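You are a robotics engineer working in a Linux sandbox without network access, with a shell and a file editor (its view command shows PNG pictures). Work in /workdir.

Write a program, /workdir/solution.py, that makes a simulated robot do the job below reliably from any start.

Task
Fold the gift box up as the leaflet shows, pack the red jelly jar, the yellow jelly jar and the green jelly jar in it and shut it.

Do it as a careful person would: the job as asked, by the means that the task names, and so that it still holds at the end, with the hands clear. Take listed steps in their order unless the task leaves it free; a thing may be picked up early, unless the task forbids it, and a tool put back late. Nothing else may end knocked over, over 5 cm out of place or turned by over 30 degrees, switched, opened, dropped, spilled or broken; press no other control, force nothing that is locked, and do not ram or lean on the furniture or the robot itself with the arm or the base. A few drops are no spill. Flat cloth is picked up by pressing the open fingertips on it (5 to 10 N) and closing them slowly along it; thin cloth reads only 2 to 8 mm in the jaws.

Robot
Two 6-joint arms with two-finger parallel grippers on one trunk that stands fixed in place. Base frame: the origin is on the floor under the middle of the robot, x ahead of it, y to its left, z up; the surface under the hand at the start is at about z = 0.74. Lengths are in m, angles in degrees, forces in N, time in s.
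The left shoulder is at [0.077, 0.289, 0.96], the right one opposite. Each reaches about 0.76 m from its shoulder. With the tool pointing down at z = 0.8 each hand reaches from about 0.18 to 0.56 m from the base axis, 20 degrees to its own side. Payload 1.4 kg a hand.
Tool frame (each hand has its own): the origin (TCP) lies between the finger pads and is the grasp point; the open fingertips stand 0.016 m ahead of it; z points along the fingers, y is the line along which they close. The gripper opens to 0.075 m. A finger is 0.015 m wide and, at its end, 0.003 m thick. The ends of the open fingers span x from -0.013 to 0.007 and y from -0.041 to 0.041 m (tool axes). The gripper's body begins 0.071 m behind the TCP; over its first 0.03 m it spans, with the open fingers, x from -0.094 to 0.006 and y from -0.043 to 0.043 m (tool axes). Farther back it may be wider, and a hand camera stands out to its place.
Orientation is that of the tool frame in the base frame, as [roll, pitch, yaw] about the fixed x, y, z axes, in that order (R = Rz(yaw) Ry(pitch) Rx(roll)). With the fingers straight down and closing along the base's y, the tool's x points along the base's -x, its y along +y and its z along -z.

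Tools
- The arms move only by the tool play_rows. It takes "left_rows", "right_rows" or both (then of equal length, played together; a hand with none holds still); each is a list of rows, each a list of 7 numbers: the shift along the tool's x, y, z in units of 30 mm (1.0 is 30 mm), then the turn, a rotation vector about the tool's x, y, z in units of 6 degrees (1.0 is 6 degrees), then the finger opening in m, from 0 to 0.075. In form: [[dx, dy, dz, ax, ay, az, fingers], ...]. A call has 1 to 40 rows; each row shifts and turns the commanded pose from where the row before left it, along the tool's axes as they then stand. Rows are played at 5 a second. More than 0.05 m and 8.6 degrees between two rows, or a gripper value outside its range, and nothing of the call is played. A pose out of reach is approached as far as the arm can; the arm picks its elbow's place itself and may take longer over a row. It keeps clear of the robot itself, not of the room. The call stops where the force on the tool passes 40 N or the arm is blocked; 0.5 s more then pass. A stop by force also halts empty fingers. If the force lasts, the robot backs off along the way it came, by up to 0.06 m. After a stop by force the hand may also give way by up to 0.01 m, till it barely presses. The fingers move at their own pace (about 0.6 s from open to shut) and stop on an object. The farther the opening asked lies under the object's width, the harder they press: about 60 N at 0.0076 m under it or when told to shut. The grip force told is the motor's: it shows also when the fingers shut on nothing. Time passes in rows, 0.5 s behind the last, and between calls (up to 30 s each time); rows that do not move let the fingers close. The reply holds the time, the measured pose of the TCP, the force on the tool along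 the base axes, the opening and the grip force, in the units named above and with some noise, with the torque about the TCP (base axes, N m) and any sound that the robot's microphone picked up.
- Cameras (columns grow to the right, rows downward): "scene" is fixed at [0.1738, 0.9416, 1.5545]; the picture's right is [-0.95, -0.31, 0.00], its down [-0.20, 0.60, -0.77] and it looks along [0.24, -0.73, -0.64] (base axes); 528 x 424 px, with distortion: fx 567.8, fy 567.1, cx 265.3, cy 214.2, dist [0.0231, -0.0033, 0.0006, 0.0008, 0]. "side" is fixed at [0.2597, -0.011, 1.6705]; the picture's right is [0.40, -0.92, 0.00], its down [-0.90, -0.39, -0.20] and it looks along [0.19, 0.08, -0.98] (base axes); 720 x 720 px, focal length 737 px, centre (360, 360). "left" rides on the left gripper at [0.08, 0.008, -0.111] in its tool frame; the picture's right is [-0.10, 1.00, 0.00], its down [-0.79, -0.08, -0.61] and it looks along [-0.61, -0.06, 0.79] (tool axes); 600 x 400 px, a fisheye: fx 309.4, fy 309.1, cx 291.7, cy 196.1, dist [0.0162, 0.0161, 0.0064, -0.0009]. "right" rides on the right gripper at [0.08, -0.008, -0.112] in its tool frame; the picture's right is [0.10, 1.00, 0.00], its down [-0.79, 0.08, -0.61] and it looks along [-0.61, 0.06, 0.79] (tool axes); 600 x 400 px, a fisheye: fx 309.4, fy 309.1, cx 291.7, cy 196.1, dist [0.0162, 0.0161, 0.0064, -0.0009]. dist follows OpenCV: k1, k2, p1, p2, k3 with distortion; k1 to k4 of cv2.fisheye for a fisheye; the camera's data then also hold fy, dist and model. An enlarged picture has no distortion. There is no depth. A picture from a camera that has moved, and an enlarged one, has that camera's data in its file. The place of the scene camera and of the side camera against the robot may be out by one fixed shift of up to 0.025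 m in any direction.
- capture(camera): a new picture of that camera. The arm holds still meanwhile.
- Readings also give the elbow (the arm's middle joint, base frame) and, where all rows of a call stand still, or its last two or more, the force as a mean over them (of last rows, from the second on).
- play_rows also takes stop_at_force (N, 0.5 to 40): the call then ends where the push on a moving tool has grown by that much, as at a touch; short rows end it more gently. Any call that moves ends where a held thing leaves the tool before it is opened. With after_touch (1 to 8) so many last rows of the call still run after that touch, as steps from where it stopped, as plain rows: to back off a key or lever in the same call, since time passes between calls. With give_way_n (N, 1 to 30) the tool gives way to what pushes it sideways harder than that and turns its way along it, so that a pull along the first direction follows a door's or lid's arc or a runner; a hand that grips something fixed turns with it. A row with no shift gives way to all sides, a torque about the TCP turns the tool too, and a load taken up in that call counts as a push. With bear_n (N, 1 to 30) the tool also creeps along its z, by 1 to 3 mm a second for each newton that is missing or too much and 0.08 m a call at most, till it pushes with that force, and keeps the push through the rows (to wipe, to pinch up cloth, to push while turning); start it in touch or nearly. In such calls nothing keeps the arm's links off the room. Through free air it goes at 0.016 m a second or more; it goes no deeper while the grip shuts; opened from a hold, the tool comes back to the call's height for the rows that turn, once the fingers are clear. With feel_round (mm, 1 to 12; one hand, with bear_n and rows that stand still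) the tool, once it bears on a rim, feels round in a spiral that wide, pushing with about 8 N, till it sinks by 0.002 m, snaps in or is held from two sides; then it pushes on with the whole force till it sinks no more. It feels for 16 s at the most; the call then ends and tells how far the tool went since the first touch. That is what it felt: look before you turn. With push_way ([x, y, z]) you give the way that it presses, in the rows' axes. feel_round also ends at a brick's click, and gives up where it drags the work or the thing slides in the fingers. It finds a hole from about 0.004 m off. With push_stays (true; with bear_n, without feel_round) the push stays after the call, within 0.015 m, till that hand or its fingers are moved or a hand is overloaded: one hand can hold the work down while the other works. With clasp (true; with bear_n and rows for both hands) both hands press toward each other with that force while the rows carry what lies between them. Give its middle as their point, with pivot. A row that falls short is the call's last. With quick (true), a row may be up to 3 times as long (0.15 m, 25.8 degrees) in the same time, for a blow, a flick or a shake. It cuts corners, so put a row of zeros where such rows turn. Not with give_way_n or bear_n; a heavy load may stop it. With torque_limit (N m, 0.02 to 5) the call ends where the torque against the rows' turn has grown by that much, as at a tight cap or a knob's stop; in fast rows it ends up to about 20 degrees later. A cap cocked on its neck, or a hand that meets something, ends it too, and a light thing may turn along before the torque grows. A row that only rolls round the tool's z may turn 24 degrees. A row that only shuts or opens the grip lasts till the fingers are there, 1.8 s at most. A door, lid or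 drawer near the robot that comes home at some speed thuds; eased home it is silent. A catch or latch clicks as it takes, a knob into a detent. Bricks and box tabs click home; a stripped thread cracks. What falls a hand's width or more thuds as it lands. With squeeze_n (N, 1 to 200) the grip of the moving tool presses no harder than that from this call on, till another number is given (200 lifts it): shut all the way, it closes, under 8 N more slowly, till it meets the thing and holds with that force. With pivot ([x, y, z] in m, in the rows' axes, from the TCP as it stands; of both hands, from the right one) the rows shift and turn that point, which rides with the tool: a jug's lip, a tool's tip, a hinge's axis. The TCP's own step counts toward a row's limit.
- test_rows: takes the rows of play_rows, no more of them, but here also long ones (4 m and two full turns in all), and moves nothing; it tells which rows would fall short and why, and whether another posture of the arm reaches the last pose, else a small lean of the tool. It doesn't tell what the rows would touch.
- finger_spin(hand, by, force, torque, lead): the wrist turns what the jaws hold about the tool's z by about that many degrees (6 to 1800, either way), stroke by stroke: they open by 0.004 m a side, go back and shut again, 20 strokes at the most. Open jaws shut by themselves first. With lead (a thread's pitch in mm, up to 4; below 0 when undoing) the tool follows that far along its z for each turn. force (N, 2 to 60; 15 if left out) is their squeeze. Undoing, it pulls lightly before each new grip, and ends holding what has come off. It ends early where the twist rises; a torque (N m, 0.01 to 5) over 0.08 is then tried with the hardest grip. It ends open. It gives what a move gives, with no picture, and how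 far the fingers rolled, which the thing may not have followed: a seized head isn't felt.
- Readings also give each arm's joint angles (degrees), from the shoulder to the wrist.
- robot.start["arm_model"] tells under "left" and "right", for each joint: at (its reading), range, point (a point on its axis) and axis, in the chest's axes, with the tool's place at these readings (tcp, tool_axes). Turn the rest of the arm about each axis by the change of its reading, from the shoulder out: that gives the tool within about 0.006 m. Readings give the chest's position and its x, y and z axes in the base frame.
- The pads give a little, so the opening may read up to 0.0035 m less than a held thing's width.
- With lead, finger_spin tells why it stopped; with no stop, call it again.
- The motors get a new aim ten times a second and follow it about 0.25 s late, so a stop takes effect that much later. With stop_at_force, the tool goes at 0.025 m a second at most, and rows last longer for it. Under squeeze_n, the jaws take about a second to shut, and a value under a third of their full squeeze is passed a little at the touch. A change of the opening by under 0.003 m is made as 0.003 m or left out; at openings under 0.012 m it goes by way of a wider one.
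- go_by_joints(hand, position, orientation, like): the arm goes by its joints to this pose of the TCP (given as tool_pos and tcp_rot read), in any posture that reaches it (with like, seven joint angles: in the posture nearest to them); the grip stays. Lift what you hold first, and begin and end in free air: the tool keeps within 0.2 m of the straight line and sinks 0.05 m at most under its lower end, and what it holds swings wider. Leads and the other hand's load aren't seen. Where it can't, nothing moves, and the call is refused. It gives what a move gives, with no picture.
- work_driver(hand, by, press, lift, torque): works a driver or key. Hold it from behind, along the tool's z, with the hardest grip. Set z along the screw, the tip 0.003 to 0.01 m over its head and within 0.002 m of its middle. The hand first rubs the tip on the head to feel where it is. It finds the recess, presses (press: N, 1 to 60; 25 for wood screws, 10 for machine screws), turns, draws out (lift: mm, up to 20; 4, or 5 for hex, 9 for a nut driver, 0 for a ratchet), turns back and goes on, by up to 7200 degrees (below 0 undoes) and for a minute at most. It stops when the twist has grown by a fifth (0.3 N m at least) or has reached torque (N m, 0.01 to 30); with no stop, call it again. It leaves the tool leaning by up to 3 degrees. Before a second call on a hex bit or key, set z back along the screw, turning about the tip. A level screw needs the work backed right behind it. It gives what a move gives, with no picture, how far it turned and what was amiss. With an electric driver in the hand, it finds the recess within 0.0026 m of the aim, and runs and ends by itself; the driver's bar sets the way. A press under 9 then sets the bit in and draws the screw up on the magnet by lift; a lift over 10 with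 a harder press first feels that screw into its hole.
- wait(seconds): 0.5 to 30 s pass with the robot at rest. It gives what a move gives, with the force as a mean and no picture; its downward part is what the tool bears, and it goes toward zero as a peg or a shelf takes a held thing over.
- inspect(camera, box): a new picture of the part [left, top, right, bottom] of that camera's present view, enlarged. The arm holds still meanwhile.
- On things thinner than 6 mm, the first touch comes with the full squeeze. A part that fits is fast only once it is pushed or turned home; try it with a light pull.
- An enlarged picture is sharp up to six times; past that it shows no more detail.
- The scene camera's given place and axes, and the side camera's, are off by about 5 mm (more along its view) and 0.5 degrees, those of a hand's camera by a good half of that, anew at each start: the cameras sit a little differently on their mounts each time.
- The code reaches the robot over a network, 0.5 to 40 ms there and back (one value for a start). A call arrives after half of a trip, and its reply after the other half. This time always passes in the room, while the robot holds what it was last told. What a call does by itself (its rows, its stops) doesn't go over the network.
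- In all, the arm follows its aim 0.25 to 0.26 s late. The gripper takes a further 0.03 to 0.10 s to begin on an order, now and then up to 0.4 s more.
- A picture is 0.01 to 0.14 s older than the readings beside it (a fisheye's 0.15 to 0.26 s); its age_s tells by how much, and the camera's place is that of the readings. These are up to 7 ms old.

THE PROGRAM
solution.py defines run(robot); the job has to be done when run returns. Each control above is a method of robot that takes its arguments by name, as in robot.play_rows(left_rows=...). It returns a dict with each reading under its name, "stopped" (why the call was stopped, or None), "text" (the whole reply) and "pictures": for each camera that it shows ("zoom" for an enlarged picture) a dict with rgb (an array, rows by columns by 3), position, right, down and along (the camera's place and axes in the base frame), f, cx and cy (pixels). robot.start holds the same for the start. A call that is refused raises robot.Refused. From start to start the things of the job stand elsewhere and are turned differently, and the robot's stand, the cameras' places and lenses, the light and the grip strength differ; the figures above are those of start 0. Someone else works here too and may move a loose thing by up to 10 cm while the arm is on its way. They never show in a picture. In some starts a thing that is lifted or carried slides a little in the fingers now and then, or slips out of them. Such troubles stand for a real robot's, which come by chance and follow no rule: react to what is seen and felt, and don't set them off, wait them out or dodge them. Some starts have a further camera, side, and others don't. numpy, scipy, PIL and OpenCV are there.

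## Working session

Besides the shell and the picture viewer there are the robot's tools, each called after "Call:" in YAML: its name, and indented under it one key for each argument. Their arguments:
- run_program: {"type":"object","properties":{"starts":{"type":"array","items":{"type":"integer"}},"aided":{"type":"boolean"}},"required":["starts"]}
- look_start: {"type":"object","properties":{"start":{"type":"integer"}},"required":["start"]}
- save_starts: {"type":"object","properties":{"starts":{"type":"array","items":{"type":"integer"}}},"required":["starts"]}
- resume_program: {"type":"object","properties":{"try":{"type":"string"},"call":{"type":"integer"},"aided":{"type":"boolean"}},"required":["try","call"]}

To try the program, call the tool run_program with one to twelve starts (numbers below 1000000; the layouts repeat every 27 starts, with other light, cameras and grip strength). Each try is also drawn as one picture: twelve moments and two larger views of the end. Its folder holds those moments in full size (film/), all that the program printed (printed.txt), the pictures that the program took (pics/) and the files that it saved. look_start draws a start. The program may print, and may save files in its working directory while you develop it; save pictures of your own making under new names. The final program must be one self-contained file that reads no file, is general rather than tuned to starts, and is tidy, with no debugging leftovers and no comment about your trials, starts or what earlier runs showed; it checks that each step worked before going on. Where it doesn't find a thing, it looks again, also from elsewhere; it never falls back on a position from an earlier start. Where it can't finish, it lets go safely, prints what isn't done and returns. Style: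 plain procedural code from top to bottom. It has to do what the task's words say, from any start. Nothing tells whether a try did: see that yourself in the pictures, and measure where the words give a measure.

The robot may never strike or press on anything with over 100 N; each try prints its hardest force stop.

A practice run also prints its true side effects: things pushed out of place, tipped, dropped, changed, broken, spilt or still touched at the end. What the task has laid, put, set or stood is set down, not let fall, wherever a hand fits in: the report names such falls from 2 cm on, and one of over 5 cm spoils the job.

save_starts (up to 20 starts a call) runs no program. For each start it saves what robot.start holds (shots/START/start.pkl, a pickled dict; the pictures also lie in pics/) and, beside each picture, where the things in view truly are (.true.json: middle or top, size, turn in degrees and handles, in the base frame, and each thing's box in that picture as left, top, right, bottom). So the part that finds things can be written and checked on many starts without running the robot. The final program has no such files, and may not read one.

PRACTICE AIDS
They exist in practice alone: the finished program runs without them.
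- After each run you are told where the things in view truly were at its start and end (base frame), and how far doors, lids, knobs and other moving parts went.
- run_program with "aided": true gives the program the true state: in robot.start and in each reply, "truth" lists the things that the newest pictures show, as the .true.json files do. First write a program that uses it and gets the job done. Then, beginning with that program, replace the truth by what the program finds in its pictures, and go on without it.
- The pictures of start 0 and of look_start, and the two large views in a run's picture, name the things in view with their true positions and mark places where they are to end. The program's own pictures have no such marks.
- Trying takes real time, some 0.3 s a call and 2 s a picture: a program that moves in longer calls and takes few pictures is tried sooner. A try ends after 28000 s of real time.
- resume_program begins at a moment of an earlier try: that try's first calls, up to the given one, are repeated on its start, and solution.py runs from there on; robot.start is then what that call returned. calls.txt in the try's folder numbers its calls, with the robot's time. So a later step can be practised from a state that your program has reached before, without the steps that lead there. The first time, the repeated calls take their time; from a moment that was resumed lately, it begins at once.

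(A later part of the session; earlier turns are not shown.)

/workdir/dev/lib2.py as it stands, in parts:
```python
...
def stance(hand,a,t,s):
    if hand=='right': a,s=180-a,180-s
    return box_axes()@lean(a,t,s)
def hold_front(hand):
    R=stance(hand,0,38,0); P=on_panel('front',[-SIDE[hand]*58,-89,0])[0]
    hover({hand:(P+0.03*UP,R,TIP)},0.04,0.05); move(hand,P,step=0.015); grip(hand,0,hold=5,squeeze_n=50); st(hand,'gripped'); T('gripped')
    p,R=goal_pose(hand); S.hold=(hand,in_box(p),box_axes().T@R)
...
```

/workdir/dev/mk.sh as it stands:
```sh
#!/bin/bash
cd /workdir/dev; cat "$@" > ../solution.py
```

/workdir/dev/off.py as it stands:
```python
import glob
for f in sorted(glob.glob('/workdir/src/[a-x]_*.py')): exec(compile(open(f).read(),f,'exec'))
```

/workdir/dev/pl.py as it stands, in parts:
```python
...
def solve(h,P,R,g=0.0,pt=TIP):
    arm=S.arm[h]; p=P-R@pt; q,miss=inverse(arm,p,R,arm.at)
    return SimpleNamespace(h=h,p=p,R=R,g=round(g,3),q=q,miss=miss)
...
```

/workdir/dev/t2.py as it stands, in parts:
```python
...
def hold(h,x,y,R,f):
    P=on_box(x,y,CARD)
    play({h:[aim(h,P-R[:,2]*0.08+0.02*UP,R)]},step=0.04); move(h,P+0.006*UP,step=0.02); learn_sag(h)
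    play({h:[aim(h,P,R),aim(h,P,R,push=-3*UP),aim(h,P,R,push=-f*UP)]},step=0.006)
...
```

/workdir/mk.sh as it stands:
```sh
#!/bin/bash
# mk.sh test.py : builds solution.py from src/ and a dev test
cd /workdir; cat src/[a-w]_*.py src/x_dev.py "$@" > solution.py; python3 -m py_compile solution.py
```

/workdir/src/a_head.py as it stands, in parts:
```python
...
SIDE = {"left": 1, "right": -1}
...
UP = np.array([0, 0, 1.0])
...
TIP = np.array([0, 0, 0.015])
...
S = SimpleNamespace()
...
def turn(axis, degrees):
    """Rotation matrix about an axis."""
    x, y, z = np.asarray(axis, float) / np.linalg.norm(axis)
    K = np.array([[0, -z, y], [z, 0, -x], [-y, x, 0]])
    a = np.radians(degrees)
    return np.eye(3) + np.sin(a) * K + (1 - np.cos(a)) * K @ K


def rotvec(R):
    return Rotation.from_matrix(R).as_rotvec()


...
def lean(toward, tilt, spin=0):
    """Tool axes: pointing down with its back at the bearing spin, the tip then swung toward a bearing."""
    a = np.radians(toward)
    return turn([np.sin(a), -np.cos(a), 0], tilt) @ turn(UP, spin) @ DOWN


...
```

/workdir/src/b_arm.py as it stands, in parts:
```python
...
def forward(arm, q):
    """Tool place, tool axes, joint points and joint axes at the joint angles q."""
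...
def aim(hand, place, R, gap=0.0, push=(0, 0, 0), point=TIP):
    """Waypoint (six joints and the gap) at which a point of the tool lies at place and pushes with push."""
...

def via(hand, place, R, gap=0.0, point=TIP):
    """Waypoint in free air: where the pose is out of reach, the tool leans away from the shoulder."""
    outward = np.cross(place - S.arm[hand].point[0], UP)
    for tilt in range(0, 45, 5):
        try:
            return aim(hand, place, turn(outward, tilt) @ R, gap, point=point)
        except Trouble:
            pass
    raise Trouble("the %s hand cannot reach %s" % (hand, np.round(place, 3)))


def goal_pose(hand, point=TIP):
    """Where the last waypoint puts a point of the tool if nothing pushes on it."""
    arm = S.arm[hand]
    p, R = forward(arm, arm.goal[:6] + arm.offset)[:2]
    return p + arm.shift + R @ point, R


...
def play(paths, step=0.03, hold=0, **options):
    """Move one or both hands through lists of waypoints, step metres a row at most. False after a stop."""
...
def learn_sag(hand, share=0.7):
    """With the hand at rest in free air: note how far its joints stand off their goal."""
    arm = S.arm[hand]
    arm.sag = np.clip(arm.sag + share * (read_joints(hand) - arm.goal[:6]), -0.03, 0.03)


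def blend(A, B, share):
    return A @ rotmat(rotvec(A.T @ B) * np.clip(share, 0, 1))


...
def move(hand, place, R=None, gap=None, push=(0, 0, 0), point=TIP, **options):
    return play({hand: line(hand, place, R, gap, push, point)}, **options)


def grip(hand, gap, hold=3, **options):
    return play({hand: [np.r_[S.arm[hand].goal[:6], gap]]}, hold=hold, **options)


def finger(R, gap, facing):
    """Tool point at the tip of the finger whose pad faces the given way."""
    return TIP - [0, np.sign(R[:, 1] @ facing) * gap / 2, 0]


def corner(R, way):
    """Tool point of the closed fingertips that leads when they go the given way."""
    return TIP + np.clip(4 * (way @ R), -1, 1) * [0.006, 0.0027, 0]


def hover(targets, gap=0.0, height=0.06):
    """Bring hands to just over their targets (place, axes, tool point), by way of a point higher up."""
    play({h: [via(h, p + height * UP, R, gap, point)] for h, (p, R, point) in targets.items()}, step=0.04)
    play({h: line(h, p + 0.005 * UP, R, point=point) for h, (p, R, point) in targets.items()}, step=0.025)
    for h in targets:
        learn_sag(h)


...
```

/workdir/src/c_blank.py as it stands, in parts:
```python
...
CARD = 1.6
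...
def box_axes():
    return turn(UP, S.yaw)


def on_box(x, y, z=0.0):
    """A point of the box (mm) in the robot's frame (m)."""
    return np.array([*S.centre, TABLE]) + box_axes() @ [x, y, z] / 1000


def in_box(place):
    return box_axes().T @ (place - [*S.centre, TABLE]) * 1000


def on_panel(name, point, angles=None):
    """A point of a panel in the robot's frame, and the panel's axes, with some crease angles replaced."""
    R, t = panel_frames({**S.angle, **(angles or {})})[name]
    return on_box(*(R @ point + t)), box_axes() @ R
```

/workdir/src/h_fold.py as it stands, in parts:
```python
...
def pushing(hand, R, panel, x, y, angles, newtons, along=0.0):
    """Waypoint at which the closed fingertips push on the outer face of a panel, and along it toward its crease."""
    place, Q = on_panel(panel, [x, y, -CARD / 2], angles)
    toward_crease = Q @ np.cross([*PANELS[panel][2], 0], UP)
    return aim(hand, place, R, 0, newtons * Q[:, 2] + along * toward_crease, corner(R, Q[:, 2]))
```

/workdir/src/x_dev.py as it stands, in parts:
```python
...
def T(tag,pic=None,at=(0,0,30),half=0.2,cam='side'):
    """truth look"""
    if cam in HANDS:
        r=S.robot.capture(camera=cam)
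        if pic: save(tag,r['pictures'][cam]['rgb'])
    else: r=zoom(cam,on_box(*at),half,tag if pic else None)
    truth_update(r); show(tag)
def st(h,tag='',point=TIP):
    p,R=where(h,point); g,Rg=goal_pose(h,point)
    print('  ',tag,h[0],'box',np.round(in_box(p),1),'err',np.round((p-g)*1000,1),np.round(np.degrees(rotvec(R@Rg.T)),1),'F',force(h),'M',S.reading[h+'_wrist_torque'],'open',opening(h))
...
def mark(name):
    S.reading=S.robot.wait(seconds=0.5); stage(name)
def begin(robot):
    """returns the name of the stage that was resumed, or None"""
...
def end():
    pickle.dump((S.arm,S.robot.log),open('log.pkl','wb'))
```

```bash
cd /workdir; cat dev/pl.py; echo -----; cat src/e_cal0.py; cat v.sh last.sh; ls runs | tail -8; ls start0 start0/pics
```

```text
exec(open('/workdir/dev/off.py').read())
from scipy.spatial import ConvexHull
import functools, itertools
_s=pickle.load(open('/workdir/shots/19/start.pkl','rb')); S.reading=_s
S.arm={h:make_arm(_s,h) for h in HANDS}
for h in HANDS: S.arm[h].goal=np.r_[S.arm[h].at,0]; S.arm[h].shift=np.zeros(3)
S.angle={}
exec(open('/workdir/dev/geo.py').read().split('MID = 0.8')[1].split('def fill')[1].join(['def fill','']))
@functools.lru_cache(None)
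def hulls(hand,g):
    return {k:(v,np.unique(np.round(ConvexHull(v).equations,5),axis=0)) for k,v in hand_parts(hand,g).items()}
def link_balls(arm,q):
    p,R,pts,ax=forward(arm,q); B=[]
    def cap(a,b,r):
        n=int(np.linalg.norm(b-a)/0.025)+2
        B.append(np.c_[np.linspace(a,b,n),np.full(n,r)])
    cap(pts[1],pts[2],0.04); cap(pts[2],pts[3],0.04)
    cap(pts[3]-0.02*ax[3],pts[3]+0.02*ax[3],0.04)
    cap(pts[3],pts[4],0.036); cap(pts[4],pts[4]-ax[4]*0.04,0.035)
    return np.vstack(B)
@functools.lru_cache(None)
def hand_cloud(hand,g):
    out=[]
    for k,(v,_) in hulls(hand,g).items():
        for s in ConvexHull(v).simplices:
            a,b,c=v[s]; n=int(max(np.linalg.norm(a-b),np.linalg.norm(a-c),np.linalg.norm(c-b))/14)+1
            out+= [a+(b-a)*i/n+(c-a)*j/n for i in range(n+1) for j in range(n+1-i)]
    out=np.array(out); _,i=np.unique(np.round(out/10),axis=0,return_index=True)
    return np.vstack([out[i]]+[v for v,_ in hulls(hand,g).values()])
def sdist(hand,g,p,R,P):
    L=(P-p)@R*1000
    return {k:(L@e[:,:3].T+e[:,3]).max(1) for k,(v,e) in hulls(hand,g).items()}
FILL={n:fill(p[3],7.0) for n,p in PANELS.items()}
FN=np.concatenate([[n]*len(v) for n,v in FILL.items()])
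def cloud(ang):
    Fm=panel_frames(ang)
    return np.array([*S.centre,TABLE])+np.vstack([FILL[n]@Fm[n][0].T+Fm[n][1] for n in FILL])@box_axes().T/1000
def solve(h,P,R,g=0.0,pt=TIP):
    arm=S.arm[h]; p=P-R@pt; q,miss=inverse(arm,p,R,arm.at)
    return SimpleNamespace(h=h,p=p,R=R,g=round(g,3),q=q,miss=miss)
def clear(o,C,touch=(),cap=30):
    """clearances (mm) of a solved hand; touch: panels that the fingertips may touch"""
    arm=S.arm[o.h]; out={}
    if o.miss>1e-3: return {'MISS':-100-o.miss*1000}
    m=np.degrees(np.minimum(o.q-arm.range[:,0],arm.range[:,1]-o.q)); m[2]-=15
    out['q%d'%(m.argmin()+1)]=m.min()
    o.balls=link_balls(arm,o.q); o.cloud=o.p+hand_cloud(o.h,o.g)/1000@o.R.T
    for k,(v,_) in hulls(o.h,o.g).items():
        if k[:3] not in('tip','mid'): out[k+'/table']=(o.p[2]+v@o.R[2]/1000).min()*1000-740
    Pb=np.vstack([np.c_[o.cloud,np.zeros(len(o.cloud))],o.balls[8:]]); out['BODY']=(np.maximum(Pb[:,0]-0.15,Pb[:,2]-0.895)-Pb[:,3]).min()*1000
    near=np.linalg.norm(C-o.p+o.R[:,2]*0.08,axis=1)<0.19; free=~np.isin(FN[near],touch)
    if near.any():
        for k,d in sdist(o.h,o.g,o.p,o.R,C[near]).items():
            if k[:3]=='tip': d=np.where(free,d+4,np.where(d<-2.5,d+2.5,99))
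            if k[:3]=='mid': d=np.where(free,d+2,d+6)
            i=d.argmin(); out[k+'/'+FN[near][i]]=d[i]
    d=(np.linalg.norm(C[::3,None]-o.balls[10:,:3],axis=2)-o.balls[10:,3]).min(1)*1000; out['arm/'+FN[::3][d.argmin()]]=d.min()
    return out
def worst(d,n=1):
    k=sorted(d,key=d.get); return d[k[0]],' '.join('%s %.0f'%(a,d[a]) for a in k[:n])
def pair(a,b):
    ds=[]
    for a,b in((a,b),(b,a)):
        ds.append(min(d.min() for d in sdist(a.h,a.g,a.p,a.R,b.cloud).values()))
        ds.append((np.linalg.norm(a.cloud[::2,None]-b.balls[:,:3],axis=2)-b.balls[:,3]).min()*1000)
    ds.append((np.linalg.norm(a.balls[:,None,:3]-b.balls[:,:3],axis=2)-b.balls[:,3]-a.balls[:,None,3]).min()*1000)
    return min(ds)
def draw(hands,ang,views=((0,90),(0,0),(-90,0),(-30,30)),size=350,span=0.5,tag=''):
    c,Rb=on_box(0,0),box_axes(); Fm=panel_frames(ang); faces=[]
    for n,(Q,t) in Fm.items():
        o=np.c_[np.array(PANELS[n][3],float),np.zeros(len(PANELS[n][3]))]
        m=o.mean(0)
        for a,b in zip(o,np.roll(o,-1,0)):
            faces.append((c+(np.array([a,b,m])@Q.T+t)@Rb.T/1000,(110,160,210),1))
    balls=[]
    for o in hands:
        for k,(v,e) in hulls(o.h,o.g).items():
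            for s in ConvexHull(v).simplices: faces.append((o.p+v[s]/1000@o.R.T,(200,120,90) if o.h=='left' else (90,180,90),0))
        balls+=list(link_balls(S.arm[o.h],o.q))
    ims=[]
    for az,el in views:
        a,e=np.radians([az,el]); f=np.array([np.cos(a)*np.cos(e),np.sin(a)*np.cos(e),-np.sin(e)]); r=np.array([np.sin(a),-np.cos(a),0]); d=np.cross(f,r)
        im=np.full((size,size,3),255,np.uint8); o=c+[0,0,0.08]
        px=lambda P:np.round(np.stack([(P-o)@r,(P-o)@d],-1)*size/span+size/2).astype(np.int32)
        if el==0: cv2.line(im,(0,int(px(c)[1])),(size,int(px(c)[1])),(0,0,0))
        items=[(P.mean(0)@f,P,col,k) for P,col,k in faces]+[(b[:3]@f,b,(190,190,190),2) for b in balls]
        for z,P,col,k in sorted(items,key=lambda t:-t[0]):
            if k==2: cv2.circle(im,tuple(map(int,px(P[:3]))),int(P[3]*size/span),col,1); continue
            n=np.cross(P[1]-P[0],P[2]-P[0]); n/=np.linalg.norm(n)+1e-12
            cv2.fillConvexPoly(im,px(P),tuple(float(x)*(0.55+0.45*abs(n@(f+0.5*d+0.3*r))/1.16) for x in col))
            if k: cv2.line(im,*[tuple(map(int,u)) for u in px(P[:2])],(0,0,120))
        cv2.putText(im,tag,(3,14),0,0.5,(0,0,255)); ims.append(im)
    return np.hstack(ims)
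def rand_lean(rng,tmax=75,tmin=0): return (round(rng.uniform(-180,180)/5)*5,round(np.sqrt(rng.uniform(tmin**2,tmax**2))/5)*5,round(rng.uniform(-180,180)/5)*5)
def score(h,sits,cut=-1e9):
    """sits: iterable of (P,R,g,pt,cloud,touch)"""
    best=(99,''); os_=[]
    for i,(P,R,g,pt,C,touch) in enumerate(sits):
        o=solve(h,P,R,g,pt); w=worst(clear(o,C,touch)); os_.append(o)
        if w[0]<best[0]: best=(w[0],'#%d %s'%(i,w[1]))
        if best[0]<cut: break
    return best[0],best[1],os_
def search(h,make,sample,n=600,cut=0,keep=40,seed=0,top=6,steps=None):
    rng=np.random.default_rng(seed); out={}
    for i in range(n):
        if out and i>n//3 and i%2:
            ks=sorted(out,key=lambda k:-out[k][0])[:keep]; k=ks[rng.integers(len(ks))]
            k=tuple(int(a+(5 if steps is None else steps[j])*rng.integers(-2,3)) for j,a in enumerate(k))
        else: k=tuple(int(a) for a in sample(rng))
        if k in out: continue
        sits=make(*k)
        if sits is None: continue
        r=score(h,sits,cut)
        if r[0]>=cut: out[k]=r
    ks=sorted(out,key=lambda k:-out[k][0])
    for k in ks[:top]: print('  ',h,k,'%.0f'%out[k][0],out[k][1])
    return [(k,*out[k]) for k in ks]
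def best_pairs(A,B,n=40,top=6,cap=20):
    res=[]
    for a in A[:n]:
        for b in B[:n]:
            lim=min(a[1],b[1],cap)
            if len(res)>=top and lim<=res[top-1][0]: continue
            d=1e9
            for x,y in zip(a[3],itertools.cycle(b[3])):
                d=min(d,pair(x,y))
                if d<5: break
            res.append((min(lim,d-15),a[0],a[1],b[0],b[1],d,a,b)); res.sort(key=lambda r:-r[0])
    for r in res[:top]: print('  PAIR %.0f'%r[0],r[1],'%.0f'%r[2],r[3],'%.0f'%r[4],'arms %.0f'%r[5])
    return res
def push_sit(R,panel,x,y,ang,touch=None):
    P,Q=on_panel(panel,[x,y,-CARD/2],ang)
    return (P,R,0.0,corner(R,Q[:,2]),cloud({**S.angle,**ang}),touch or (panel,))
def between(A,B,t): return A@rotmat(rotvec(A.T@B)*np.clip(t,0,1))
def sv(h,s): return solve(h,*s[:4])
def rep(h,sits,n=2):
    for i,s in enumerate(sits):
        o=sv(h,s); print('   ',i,worst(clear(o,s[4],s[5]),n)[1],np.round(np.degrees(o.q)))
def stance(hand,a,t,s):
    if hand=='right': a,s=180-a,180-s
    return box_axes()@lean(a,t,s)
-----
def rim_samples(step=5.0):
    out=[]
    polys={n:np.array(p[3],'f') for n,p in PANELS.items()}
    for n,o in polys.items():
        m=o.mean(0)
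        for a,b in zip(o,np.roll(o,-1,0)):
            L=np.linalg.norm(b-a); t=(b-a)/L; nn=np.array([-t[1],t[0]]); nn*=np.sign(nn@(m-a))
            k=max(1,int(L/step))
            for u in (np.arange(k)+.5)/k:
                p=a+(b-a)*u; q=p-nn*4
                if any(cv2.pointPolygonTest(v,(float(q[0]),float(q[1])),False)>=0 for v in polys.values()): continue
                if abs(p[0])<14 and p[1]<-100 or abs(p[1])<12 and abs(p[0])>205: continue
                out.append(np.r_[p,t,nn])
    return np.array(out)
RIM=rim_samples()
def feat(rgb):
    f=cv2.GaussianBlur(rgb.astype('f'),(0,0),0.8)+4
    l=np.log(f)
    return np.dstack([l[...,0]-0.5*l[...,1]-0.5*l[...,2],l.mean(2)])
def fit_cam(cam,c,Rb):
    F=feat(cam['rgb']); H,Wd=F.shape[:2]
    X=lambda p,z=1.2: c+np.c_[p,np.full(len(p),z)]@Rb.T/1000
    P=X(RIM[:,:2]); x=np.zeros(6); prior=np.diag(1/np.array([.01]*3+[.05]*3)**2)
    for L,sigs in ((24,(12,8,5,3)),(8,(3,2,1.2)),(4,(1.2,.8,.8))):
        cm=nudged(cam,x); u,z=project(cm,P); t=project(cm,X(RIM[:,:2]+RIM[:,2:4]))[0]-u; t/=np.linalg.norm(t,axis=1)[:,None]
        n=np.c_[-t[:,1],t[:,0]]; n*=np.sign(((project(cm,X(RIM[:,:2]+RIM[:,4:6]))[0]-u)*n).sum(1))[:,None]
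        s=np.arange(-L-2,L+2.1,0.5)
        U=(u[:,None]+n[:,None]*s[None,:,None]).astype('f')
        prof=sum(cv2.remap(F,U+(t*k).astype('f')[:,None],None,cv2.INTER_LINEAR,borderMode=cv2.BORDER_REPLICATE) for k in(-2,0,2))/3
        sc=np.clip((prof[:,6:,0]-prof[:,:-6,0])/0.08,0,2)*(np.abs(prof[:,6:,1]-prof[:,:-6,1])<0.7); s=s[3:-3]
        ok=(u[:,0]>4)&(u[:,0]<Wd-4)&(u[:,1]>4)&(u[:,1]<H-4)&(z>0.03)
        if cam.get('model')=='fisheye': ok&=~((u[:,1]>150)&(np.abs(u[:,0]-295)<20+(u[:,1]-150)*0.7))
        J=np.stack([((project(nudged(cam,x+e*1e-4),P)[0]-u)*n).sum(1)/1e-4 for e in np.eye(6)],1)[ok]; sc=sc[ok]**3
        dx=np.zeros(6)
        for sg in sigs:
            for _ in range(4):
                d=J@dx; w=sc*np.exp(-.5*((s-d[:,None])/sg)**2); m=(w@s)/(w.sum(1)+1e-9); ww=w.sum(1)/(w.sum(1)+1.0)
                Hs=J.T@(J*ww[:,None])/sg**2/4
                dx=np.linalg.solve(Hs+prior,J.T@(ww*m)/sg**2/4-prior@x)
        x=x+dx
    return x,Hs,ww.sum(),np.sqrt((ww*(m-J@dx)**2).sum()/ww.sum())

CALIBRATION_SPREAD = np.r_[0.01, 0.01, 0.01, 0.05, 0.05, 0.05, [0.015] * 3, [0.004] * 3, [0.005] * 3]


def survey_poses(hand, count):
    """Varied reachable poses from which the wrist camera sees the flat blank."""
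    arm, side, poses = S.arm[hand], SIDE[hand], []
    rng = np.random.default_rng(1)
    camera = np.array([0.08, 0, -0.111])
    for _ in range(3000):
        toward = rng.uniform(-180, 180) if len(poses) % 2 else -side * rng.uniform(0, 100)
        R = lean(toward, rng.uniform(0, 50), -side * rng.uniform(-40, 110))
        sight = R @ [-0.45, 0, 0.89]
        p = on_box(rng.uniform(-100, 100), rng.uniform(-60, 100)) - sight * rng.uniform(0.22, 0.34) - R @ camera
        if p[2] < 0.85 or sight[2] > -0.6 or min((p + R @ camera)[0], (p - 0.22 * R[:, 2])[0]) < 0.22 \
                or side * p[1] < -0.15:
            continue
        q, miss = inverse(arm, p, R, arm.at)
        if miss < 1e-4 and np.minimum(q - arm.range[:, 0], arm.range[:, 1] - q).min() > 0.15:
            poses.append(q)
        if len(poses) == count:
            break
    ordered = [arm.goal[:6]]
    while poses:
        ordered.append(poses.pop(int(np.argmin([np.abs(q - ordered[-1]).max() for q in poses]))))
    return ordered[1:]


def fit_arm(arm, views):
    """Joint offsets, base shift and camera mount that explain the camera poses seen."""
    def misfit(x):
        out = [x / CALIBRATION_SPREAD]
        for cam, weight in views:
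            p, R = wrist_camera(arm, cam["q"], cam["seat"], x[:6], x[6:9], x[9:])
            out.append(weight @ np.r_[p - cam["position"], rotvec(R @ camera_axes(cam).T)])
        return np.concatenate(out)

    fit = least_squares(misfit, np.r_[arm.offset, arm.shift, arm.mount], x_scale=CALIBRATION_SPREAD,
                        loss="soft_l1", f_scale=2.0)
    arm.offset, arm.shift, arm.mount = fit.x[:6], fit.x[6:9], fit.x[9:]
    return np.sqrt(np.mean(fit.fun[15:] ** 2))


def calibrate(hand):
    arm, views = S.arm[hand], []
    for q in survey_poses(hand, 14):
        play({hand: [np.r_[q, 0.0]]}, step=0.04, hold=2)
        learn_sag(hand, 0.3)
        cam = wrist_picture(hand)
        x, H, n, rms = fit_cam(cam, on_box(0, 0), box_axes())
        cover = np.linalg.inv(H + np.eye(6)) + np.diag([0.0007] * 3 + [0.0025] * 3) ** 2
        if n > 40:
            views.append((nudged(cam, x), np.linalg.cholesky(np.linalg.inv(cover)).T))
            r = fit_arm(arm, views)
            print(hand, np.round(x[:3] * 1000, 1), np.round(np.degrees(x[3:]), 2), int(n), round(rms, 2), round(r, 2))
    print(hand, np.degrees(arm.offset), arm.shift * 1000, arm.mount[:3] * 1000, np.degrees(arm.mount[3:]))
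    arm.views = [({k: v for k, v in c.items() if k != 'rgb'}, w) for c, w in views]
    park(hand)
#!/bin/bash
cd /workdir; rm -f /tmp/s.jpg; python3 dev/sheet.py "$@" 2>&1 | tail -1
#!/bin/bash
cat $(ls -d /workdir/runs/* | tail -1)/printed.txt
034_start19
035_start19
036_start19
037_start19
038_start19
039_start19
040_start19
041_start19
start0:
pics

start0/pics:
000_left.json
000_left.png
000_right.json
000_right.png
000_scene.json
000_scene.png
000_side.json
000_side.png
```

View /workdir/start0/pics/000_scene.png

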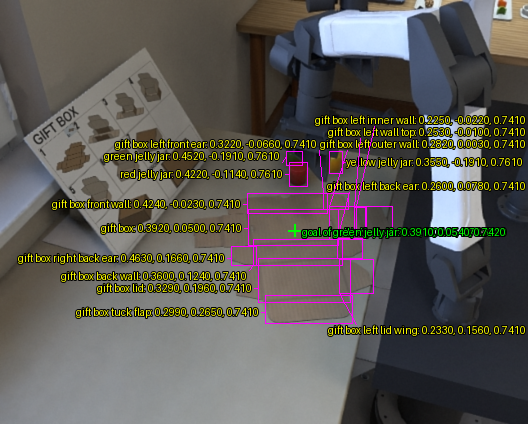

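```bash
cd /workdir; cat >> dev/lib2.py <<'EOF'
def fold_ear(hand,wall,top=163):
    e=-SIDE[hand]; ear=wall+' ear'+('+' if e>0 else '-'); s=1 if wall=='back' else -1
    if wall=='back': Rs=lambda b:blend(stance(hand,25,50,-30),stance(hand,20,40,-45),(b-20)/140); r,z=35,15
    else: Rs=lambda b:stance(hand,0,38,0); r,z=32,32
    W=lambda b,F=0,rr=r:pushing(hand,Rs(b),ear,e*(88.5+rr),s*(51+z),{ear:b},F)
    P,Q=on_panel(ear,[e*(88.5+r),s*(51+z),-11],{ear:0}); out=box_axes()@[e,0,0]
    play({hand:[via(hand,P+0.07*out+0.07*UP,Rs(0)),aim(hand,P+0.04*out+0.01*UP,Rs(0))]}); learn_sag(hand)
    play({hand:[aim(hand,P,Rs(0))]},step=0.02); T('at')
    play({hand:[W(b,1.2) for b in range(0,100,15)]},step=0.012); T('90')
    play({hand:[W(b,1.2) for b in [*range(105,top-5,15),top]]},step=0.01); st(hand,'top'); T('top')
    play({hand:[W(b) for b in range(top-15,50,-20)]},step=0.015)
    p,R=goal_pose(hand); play({hand:[via(hand,p-0.05*R[:,2],R),via(hand,p-0.1*R[:,2]+0.03*out,R)]}); T('done')
def release():
    hand=S.hold[0]; p,R=goal_pose(hand); grip(hand,0.035,hold=3); move(hand,p+0.05*UP); play({hand:[via(hand,p+0.05*UP-0.08*R[:,2],R)]})
def nudge_back(hand,top=97):
    R=stance(hand,10,40,0); e=-SIDE[hand]
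    def at_(a,x=108): return via(hand,on_panel('back',[e*x,51+118,-7],{'back':a})[0],R)
    a0=S.angle['back']-10
    play({hand:[at_(a0,175),at_(a0)]})
    play({hand:[at_(a) for a in np.linspace(a0,top,5)]},step=0.01); T('pushed')
    play({hand:[at_(80),at_(70),at_(70,175)]},step=0.02); T('nudged')
EOF
cat > dev/t9.py <<'EOF'
def run(robot):
    at=begin(robot)
    if at=='O2':
        fold_ear('right','back'); fold_ear('right','front')
        release(); T('released')
        hold_front('right'); 
        fold_ear('left','back'); fold_ear('left','front')
        nudge_back('left'); T('ears',1,(0,0,50),0.22,'side'); T('ears',1,(0,0,50),0.22,'scene')
        mark('ears')
    end()
EOF
./mk.sh dev/lib2.py dev/t9.py
```

```text
(no output)
```

Call:
resume_program:
  try: "038_start19"
  call: 208
  aided: true

```text
start 19: the program crashed; ended at 302 s after 37 calls; force stops 0; side effects: gift front is still touched; picture: runs/042_start19/film.png
truly, at the start (base frame, m): gift box middle [0.478, 0.036, 0.741], turned -84.0 degrees; red jelly jar middle [0.467, -0.251, 0.761], turned 82.0 degrees; gift box inside top [0.482, 0.036, 0.742], turned -84.0 degrees; yellow jelly jar middle [0.615, -0.329, 0.761], turned 88.0 degrees; green jelly jar middle [0.62, -0.232, 0.761], turned -156.0 degrees; gift box front wall middle [0.399, 0.027, 0.741], turned to 0.0 degrees (shut 90.0, open 0.0); gift box left front ear middle [0.389, 0.138, 0.741], turned to -0.0 degrees (shut 90.0, open 0.0); gift box right inner wall middle [0.497, -0.145, 0.741], turned to -0.0 degrees (shut 90.0, open 0.0); gift box right front ear middle [0.411, -0.083, 0.741], turned to -0.0 degrees (shut 90.0, open 0.0); gift box right wall top middle [0.493, -0.115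, 0.741], turned to -0.0 degrees (shut 90.0, open 0.0); gift box right outer wall middle [0.49, -0.084, 0.741], turned to -0.0 degrees (shut 90.0, open 0.0); gift box left outer wall middle [0.466, 0.155, 0.741], turned to -0.0 degrees (shut 90.0, open 0.0); gift box left wall top middle [0.462, 0.186, 0.741], turned to -0.0 degrees (shut 90.0, open 0.0); gift box left inner wall middle [0.459, 0.216, 0.741], turned to -0.0 degrees (shut 90.0, open 0.0); gift box right back ear middle [0.567, -0.066, 0.741], turned to 0.0 degrees (shut 90.0, open 0.0); gift box back wall middle [0.558, 0.044, 0.741], turned to -0.0 degrees (shut 90.0, open 0.0)
truly, at the end (base frame, m): gift box middle [0.424, 0.033, 0.741], turned -90.0 degrees; red jelly jar middle [0.467, -0.251, 0.761], turned 82.0 degrees; gift box inside top [0.428, 0.033, 0.742], turned -90.0 degrees; yellow jelly jar middle [0.615, -0.329, 0.761], turned 88.0 degrees; green jelly jar middle [0.62, -0.232, 0.761], turned -156.0 degrees; gift box left back ear middle [0.466, 0.124, 0.775], turned to 83.6 degrees (shut 90.0, open 0.0); gift box right front ear middle [0.394, -0.057, 0.768], turned to 84.9 degrees (shut 90.0, open 0.0); gift box left outer wall middle [0.424, 0.153, 0.741], turned to 0.0 degrees (shut 90.0, open 0.0); gift box left wall top middle [0.425, 0.185, 0.741], turned to -0.0 degrees (shut 90.0, open 0.0); gift box front wall middle [0.372, 0.034, 0.77], turned to 89.6 degrees (shut 90.0, open 0.0); gift box left inner wall middle [0.425, 0.215, 0.741], turned to -0.0 degrees (shut 90.0, open 0.0); gift box left front ear middle [0.371, 0.144, 0.768], turned to -5.9 degrees (shut 90.0, open 0.0); gift box right outer wall middle [0.423, -0.087, 0.741], turned to 0.1 degrees (shut 90.0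, open 0.0); gift box left lid wing middle [0.518, 0.137, 0.841], turned to 1.0 degrees (shut 90.0, open 0.0); gift box right back ear middle [0.464, -0.058, 0.775], turned to 82.0 degrees (shut 90.0, open 0.0); gift box right wall top middle [0.422, -0.118, 0.741], turned to 0.1 degrees (shut 90.0, open 0.0)
truly, parts that move: gift box front wall turns from 90 (shut) to 0 (open) degrees: 0 at the start, 0 to 89.9 on the way, 89.6 at the end; gift box left front ear turns from 90 (shut) to 0 (open) degrees: -0 at the start, -5.9 to -0 on the way, -5.9 at the end; gift box right inner wall turns from 90 (shut) to 0 (open) degrees: -0 at the start, -0 to -0 on the way, 0 at the end; gift box right front ear turns from 90 (shut) to 0 (open) degrees: -0 at the start, -6 to 166.5 on the way, 84.9 at the end; gift box right wall top turns from 90 (shut) to 0 (open) degrees: -0 at the start, -0 to 0.1 on the way, 0.1 at the end; gift box right outer wall turns from 90 (shut) to 0 (open) degrees: -0 at the start, -0 to 0.9 on the way, 0.1 at the end; gift box left outer wall turns from 90 (shut) to 0 (open) degrees: -0 at the start, -1.9 to -0 on the way, 0 at the end; gift box left wall top turns from 90 (shut) to 0 (open) degrees: -0 at the start, -0 to -0 on the way, -0 at the end
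-6 frontE+=-6 backE-=-8 backE+=86 tuck=16 | c [427.   37.1] yaw -88.1 
   top r box [50.8 41.1 20.5] err [1.5 1.  0.6] [-0.4 -0.5  0.4] F [-2.3 -1.2  0.6] M [0.0, -0.02, 0.02] open 0.0
>> top front=89 back=71 frontE-=-6 frontE+=-6 backE-=-8 backE+=162 tuck=16 | c [427.   36.8] yaw -88.1 
>> done front=89 back=71 frontE-=-6 frontE+=-6 backE-=-8 backE+=162 tuck=16 | c [426.9  36.4] yaw -88.5 
>> at front=89 back=71 frontE-=-6 frontE+=-2 backE-=-8 backE+=82 tuck=16 | c [426.3  36.1] yaw -88.6 
>> 90 front=89 back=71 frontE-=-6 frontE+=96 backE-=-8 backE+=82 tuck=16 | c [426.7  36.1] yaw -88.6 
   top r box [ 61.8 -38.9  28.9] err [ 5.3  0.3 -0.3] [ 0.  -1.6 -0.3] F [ 1.7 -1.3 -1.3] M [0.01, 0.0, -0.02] open 0.0
>> top front=89 back=71 frontE-=-6 frontE+=166 backE-=-8 backE+=82 tuck=16 | c [426.  36.] yaw -88.8 
>> done front=89 back=71 frontE-=-6 frontE+=85 backE-=-8 backE+=82 tuck=16 | c [426.   35.7] yaw -88.9 
>> released front=82 back=71 frontE-=-6 frontE+=85 backE-=-8 backE+=82 tuck=16 | c [426.   35.7] yaw -88.8 
   gripped r box [ 57.6 -54.7  37.1] err [ 1.8  0.5 -1.3] [-0.1 -0.4 -0.2] F [0.9 0.1 3. ] M [-0.13, 0.01, -0.04] open 0.0016
>> gripped front=90 back=71 frontE-=-6 frontE+=85 backE-=-8 backE+=82 tuck=16 | c [421.9  35.7] yaw -89.6 
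>> at front=90 back=71 frontE-=-6 frontE+=85 backE-=-13 backE+=82 tuck=16 | c [422.   34.3] yaw -90.0 
>> 90 front=90 back=71 frontE-=-6 frontE+=85 backE-=88 backE+=82 tuck=16 | c [423.6  32.5] yaw -90.9 
   top l box [-53.2  44.2  22.5] err [1.2 0.8 1.7] [ 0.3  0.4 -0.1] F [-1.2  0.5  0.5] M [-0.03, 0.01, 0.0] open 0.0
>> top front=90 back=67 frontE-=-6 frontE+=85 backE-=165 backE+=82 tuck=16 | c [423.8  33.1] yaw -90.9 
Traceback (most recent call last):
  File "solution.py", line 725, in run
    fold_ear('left','back'); fold_ear('left','front')
    ~~~~~~~~^^^^^^^^^^^^^^^
  File "solution.py", line 709, in fold_ear
    p,R=goal_pose(hand); play({hand:[via(hand,p-0.05*R[:,2],R),via(hand,p-0.1*R[:,2]+0.03*out,R)]}); T('done')
                                                               ~~~^^^^^^^^^^^^^^^^^^^^^^^^^^^^^^
  File "solution.py", line 149, in via
    raise Trouble("the %s hand cannot reach %s" % (hand, np.round(place, 3)))
<run_path>.Trouble: the left hand cannot reach [0.428 0.237 0.833]
```

```bash
cd /workdir; python3 - <<'EOF'
import re
s=open('src/b_arm.py').read()
a=s.index('def via('); b=s.index('def goal_pose')
s=s[:a]+'''def via(hand, place, R, gap=0.0, point=TIP):
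    """Waypoint in free air: where the pose is out of reach, the tool turns as much as it must."""
    arm = S.arm[hand]
    try:
        return aim(hand, place, R, gap, point=point)
    except Trouble:
        def misfit(q):
            p, Q = forward(arm, q + arm.offset)[:2]
            return np.r_[p + arm.shift + Q @ point - place, 0.02 * rotvec(Q @ R.T)]

        low, high = (arm.range + [0.05, -0.05]).T
        low[2] += 0.2
        return np.r_[least_squares(misfit, np.clip(arm.goal[:6], low, high), bounds=(low, high)).x, gap]


'''+s[b:]
open('src/b_arm.py','w').write(s)
EOF
cat dev/off.py; cat > /tmp/a.py <<'EOF'
exec(open('/workdir/dev/pl.py').read())
S.centre=np.array([0.424,0.033]); S.yaw=-90
R=blend(stance('left',25,50,-30),stance('left',20,40,-45),(60-20)/140)
for P in ([0.428,0.237,0.833],[0.43,0.2,0.82],[0.44,0.15,0.78]):
    o=solve('left',np.array(P),R); print(np.degrees(o.q),o.miss, np.degrees(via('left',np.array(P),R)))
EOF
python3 /tmp/a.py
```

```text
import glob
for f in sorted(glob.glob('/workdir/src/[a-x]_*.py')): exec(compile(open(f).read(),f,'exec'))
[  -5.929   13.573  133.421   15.014   45.585 -116.281] 0.023665411493720655 [  -4.246   10.888  137.82     6.826   48.528 -113.416    0.   ]
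[   1.381   15.251  136.346    4.025   48.234 -113.567] 2.931093976335217e-07 [   1.381   15.251  136.346    4.025   48.234 -113.567    0.   ]
[  10.779   25.519  136.568  -13.35    52.637 -102.786] 1.3249977390610986e-05 [  10.779   25.519  136.568  -13.35    52.637 -102.786    0.   ]
```

```bash
cd /workdir; cat >> dev/lib2.py <<'EOF'
def tilted_hold(e,deg):
    hand,p,R=S.hold; pivot=np.array([-e*90.8,0,0]); Q=turn([0,-e,0],deg)
    return aim(hand,on_box(*(pivot+Q@(p-pivot)))+0.0006*deg*UP,box_axes()@Q@R,push=-2*UP*(deg==0))
def roll_over(hand,y=-24):
    e=-SIDE[hand]; end='+' if e>0 else '-'; holder=S.hold[0]
    Rt=lambda t: box_axes()@turn([0,e,0],t)@lean(90,20,90)
    R=Rt(50); pt=corner(R,-UP)
    play({holder:[tilted_hold(e,3.5)]},step=0.01); T('tilted',1,(e*150,0,10),0.13,'scene')
    hover({hand:(on_box(e*226,y,2),R,pt)})
    play({hand:[aim(hand,on_box(e*226,y,4),R,point=pt),aim(hand,on_box(e*198,y,4),R,point=pt)]},step=0.01); st(hand,'under',pt)
    W=lambda a,F=1: pushing(hand,R,'outer'+end,e*(90.8+107),y,{'outer'+end:a},F)
    play({hand:[W(8)],holder:[tilted_hold(e,0)]},step=0.01); T('8')
    play({hand:[W(a) for a in (20,32,44,56,68,80,90)]},step=0.02); T('90',1,(e*90,0,50),0.15,'side')
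    def over(th):
        r=np.interp(th,[0,90,150],[44,40,38]); R=Rt(np.interp(th,[0,100],[50,0]))
        P,Q=on_panel('inner'+end,[e*(153.7+r),y,-CARD/2],{'outer'+end:90,'top'+end:th/2,'inner'+end:th/2})
        gap=max(0,(np.interp(th,[0,100,130],[100,106,97])-e*in_box(P)[0])/1000) if th>25 else 0
        return aim(hand,P,R,gap,2*Q[:,2],finger(R,gap+0.003,box_axes()@[e,0,0]))
    for seq in ((10,20,30,40,50),(60,70,80,90),(100,110,120,130),(140,150,160,170)):
        play({hand:[over(t) for t in seq]},step=0.008,squeeze_n=200); st(hand,'over'); T('over%d'%seq[-1],1,(e*90,0,50),0.12,'side')
    R=Rt(0)
    play({hand:[aim(hand,on_box(e*88,y,20),R,0.016)]},step=0.008); T('down')
    grip(hand,0,hold=6,squeeze_n=30); st(hand,'clinched'); T('clinched',1,(e*90,0,50),0.12,'side')
    grip(hand,0.03,hold=3); move(hand,goal_pose(hand)[0]-0.08*R[:,2]); T('rolled',1,(e*90,0,50),0.12,'side')
EOF
cat > dev/t9.py <<'EOF'
def run(robot):
    at=begin(robot)
    if at=='O2':
        fold_ear('right','back'); fold_ear('right','front')
        release(); T('released')
        hold_front('right'); 
        fold_ear('left','back'); fold_ear('left','front')
        nudge_back('left'); T('ears',1,(0,0,50),0.22,'side'); T('ears',1,(0,0,50),0.22,'scene')
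        mark('ears'); at='ears'
    if at=='ears':
        roll_over('left')
        mark('rollL')
    end()
EOF
./mk.sh dev/lib2.py dev/t9.py
```

```text
(no output)
```

Call:
resume_program:
  try: "038_start19"
  call: 208
  aided: true

```text
start 19: the program ran to its end; ended at 348 s after 82 calls; force stops 0; side effects: gift front is still touched; picture: runs/043_start19/film.png
truly, at the start (base frame, m): gift box middle [0.478, 0.036, 0.741], turned -84.0 degrees; red jelly jar middle [0.467, -0.251, 0.761], turned 82.0 degrees; gift box inside top [0.482, 0.036, 0.742], turned -84.0 degrees; yellow jelly jar middle [0.615, -0.329, 0.761], turned 88.0 degrees; green jelly jar middle [0.62, -0.232, 0.761], turned -156.0 degrees; gift box front wall middle [0.399, 0.027, 0.741], turned to 0.0 degrees (shut 90.0, open 0.0); gift box left front ear middle [0.389, 0.138, 0.741], turned to -0.0 degrees (shut 90.0, open 0.0); gift box right inner wall middle [0.497, -0.145, 0.741], turned to -0.0 degrees (shut 90.0, open 0.0); gift box right front ear middle [0.411, -0.083, 0.741], turned to -0.0 degrees (shut 90.0, open 0.0); gift box right wall top middle [0.493, -0.115, 0.741], turned to -0.0 degrees (shut 90.0, open 0.0); gift box right outer wall middle [0.49, -0.084, 0.741], turned to -0.0 degrees (shut 90.0, open 0.0); gift box left outer wall middle [0.466, 0.155, 0.741], turned to -0.0 degrees (shut 90.0, open 0.0); gift box left wall top middle [0.462, 0.186, 0.741], turned to -0.0 degrees (shut 90.0, open 0.0); gift box left inner wall middle [0.459, 0.216, 0.741], turned to -0.0 degrees (shut 90.0, open 0.0); gift box right back ear middle [0.567, -0.066, 0.741], turned to 0.0 degrees (shut 90.0, open 0.0); gift box back wall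 middle [0.558, 0.044, 0.741], turned to -0.0 degrees (shut 90.0, open 0.0)
truly, at the end (base frame, m): gift box middle [0.42, 0.033, 0.741], turned -89.0 degrees; red jelly jar middle [0.467, -0.251, 0.761], turned 82.0 degrees; gift box inside top [0.424, 0.033, 0.742], turned -89.0 degrees; yellow jelly jar middle [0.615, -0.329, 0.761], turned 88.0 degrees; green jelly jar middle [0.62, -0.232, 0.761], turned -156.0 degrees; gift box right front ear middle [0.393, -0.058, 0.769], turned to 84.9 degrees (shut 90.0, open 0.0); gift box front wall middle [0.369, 0.032, 0.77], turned to 89.6 degrees (shut 90.0, open 0.0); gift box left inner wall middle [0.418, 0.134, 0.802], turned to 58.6 degrees (shut 90.0, open 0.0); gift box left front ear middle [0.389, 0.122, 0.769], turned to 86.7 degrees (shut 90.0, open 0.0); gift box right outer wall middle [0.423, -0.087, 0.741], turned to 0.7 degrees (shut 90.0, open 0.0); gift box right back ear middle [0.455, -0.058, 0.771], turned to 82.1 degrees (shut 90.0, open 0.0); gift box left wall top middle [0.417, 0.16, 0.788], turned to 46.8 degrees (shut 90.0, open 0.0); gift box left outer wall middle [0.418, 0.142, 0.764], turned to 50.2 degrees (shut 90.0, open 0.0); gift box right wall top middle [0.424, -0.118, 0.742], turned to 0.0 degrees (shut 90.0, open 0.0); gift box left back ear middle [0.45, 0.125, 0.771], turned to 83.7 degrees (shut 90.0, open 0.0); gift box left lid wing middle [0.481, 0.138, 0.849], turned to 1.3 degrees (shut 90.0, open 0.0)
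truly, parts that move: gift box front wall turns from 90 (shut) to 0 (open) degrees: 0 at the start, 0 to 90.1 on the way, 89.6 at the end; gift box left front ear turns from 90 (shut) to 0 (open) degrees: -0 at the start, -5.9 to 162.4 on the way, 86.7 at the end; gift box right inner wall turns from 90 (shut) to 0 (open) degrees: -0 at the start, -0 to -0 on the way, 0 at the end; gift box right front ear turns from 90 (shut) to 0 (open) degrees: -0 at the start, -6 to 166.3 on the way, 84.9 at the end; gift box right wall top turns from 90 (shut) to 0 (open) degrees: -0 at the start, -0 to 0.1 on the way, 0 at the end; gift box right outer wall turns from 90 (shut) to 0 (open) degrees: -0 at the start, -0 to 3.6 on the way, 0.7 at the end; gift box left outer wall turns from 90 (shut) to 0 (open) degrees: -0 at the start, -1.9 to 90.4 on the way, 50.2 at the end; gift box left wall top turns from 90 (shut) to 0 (open) degrees: -0 at the start, -0 to 88.3 on the way, 46.8 at the end
 yaw -89.9 tilt 1
>> nudged front=89 back=85 frontE-=82 frontE+=85 backE-=84 backE+=82 tuck=16 | c [424.1  33.9] yaw -90.0 
>> ears front=89 back=85 frontE-=82 frontE+=85 backE-=84 backE+=82 tuck=16 | c [424.1  33.9] yaw -90.0 
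>> ears front=89 back=85 frontE-=82 frontE+=85 backE-=84 backE+=82 tuck=16 | c [424.1  33.9] yaw -90.0 
== STAGE ears try 043_start19 call 265 clock 322.5
>> tilted front=89 back=84 frontE-=82 outer+=3 frontE+=85 backE-=84 backE+=82 tuck=16 | c [422.8  33.3] yaw -89.7 tilt 4
   under l box [-200.2  -21.7    1.4] err [ 2.3  2.3 -2.6] [ 1.3 -1.  -0.1] F [ 0.6  1.9 -0.6] M [-0.04, -0.01, -0.02] open 0.0
>> 8 front=90 back=83 outer-=6 frontE-=82 frontE+=85 top-=6 backE-=84 backE+=82 inner-=6 tuck=16 | c [420.7  29.3] yaw -89.0 
>> 90 front=89 back=83 outer-=86 frontE-=89 frontE+=85 top-=7 backE-=89 backE+=82 inner-=7 tuck=16 | c [421.2  31. ] yaw -89.0 
   over l box [-74.4 -22.1  83.5] err [ 3.9 -4.   4. ] [-0.2 -1.  -1. ] F [-1.  -0.5  1.1] M [-0.06, 0.0, -0.01] open 0.046
>> over50 front=90 back=83 outer-=90 frontE-=90 frontE+=85 top-=37 backE-=90 backE+=82 inner-=14 tuck=16 | c [420.9  30.9] yaw -88.8 
   over l box [-74.8 -22.8  61.9] err [ 4.  -5.4  3.5] [-0.  -0.5 -0.4] F [-0.9  0.1  0.7] M [0.01, -0.03, -0.01] open 0.0577
>> over90 front=90 back=83 outer-=86 frontE-=89 frontE+=85 top-=80 backE-=89 backE+=82 inner-=12 tuck=16 | c [421.   31.1] yaw -88.8 
   over l box [-78.  -24.   35.3] err [ 3.4 -6.5  0.6] [-0.5 -0.8 -0.2] F [0.4 0.9 1.8] M [-0.01, 0.01, 0.03] open 0.0407
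>> over130 front=90 back=83 outer-=88 frontE-=89 frontE+=85 top-=77 backE-=89 backE+=82 inner-=58 tuck=16 | c [421.   31.1] yaw -88.8 
   over l box [-89.3 -23.   21.4] err [ 3.7 -7.7  0.7] [-1.1 -0.6 -0.6] F [-0.1 -1.8  1.8] M [-0.03, 0.02, 0.02] open 0.0191
>> over170 front=89 back=83 outer-=89 frontE-=89 frontE+=85 top-=88 backE-=89 backE+=82 inner-=80 tuck=16 | c [420.8  33.1] yaw -88.7 
>> down front=89 back=83 outer-=89 frontE-=89 frontE+=85 top-=88 backE-=89 backE+=82 inner-=80 tuck=16 | c [420.8  33.1] yaw -88.7 
   clinched l box [-86.6 -23.5  19.4] err [ 0.5 -1.4 -0.6] [ 0.2  0.1 -0.4] F [0.2 0.2 3.9] M [0.0, 0.12, 0.04] open 0.0057
>> clinched front=90 back=83 outer-=90 frontE-=90 frontE+=85 top-=72 backE-=90 backE+=82 inner-=108 tuck=16 | c [420.9  32.1] yaw -88.8 
>> rolled front=90 back=83 outer-=50 frontE-=87 frontE+=85 top-=47 backE-=84 backE+=82 inner-=59 tuck=16 | c [420.1  33. ] yaw -88.6 
== STAGE rollL try 043_start19 call 290 clock 347.5
```

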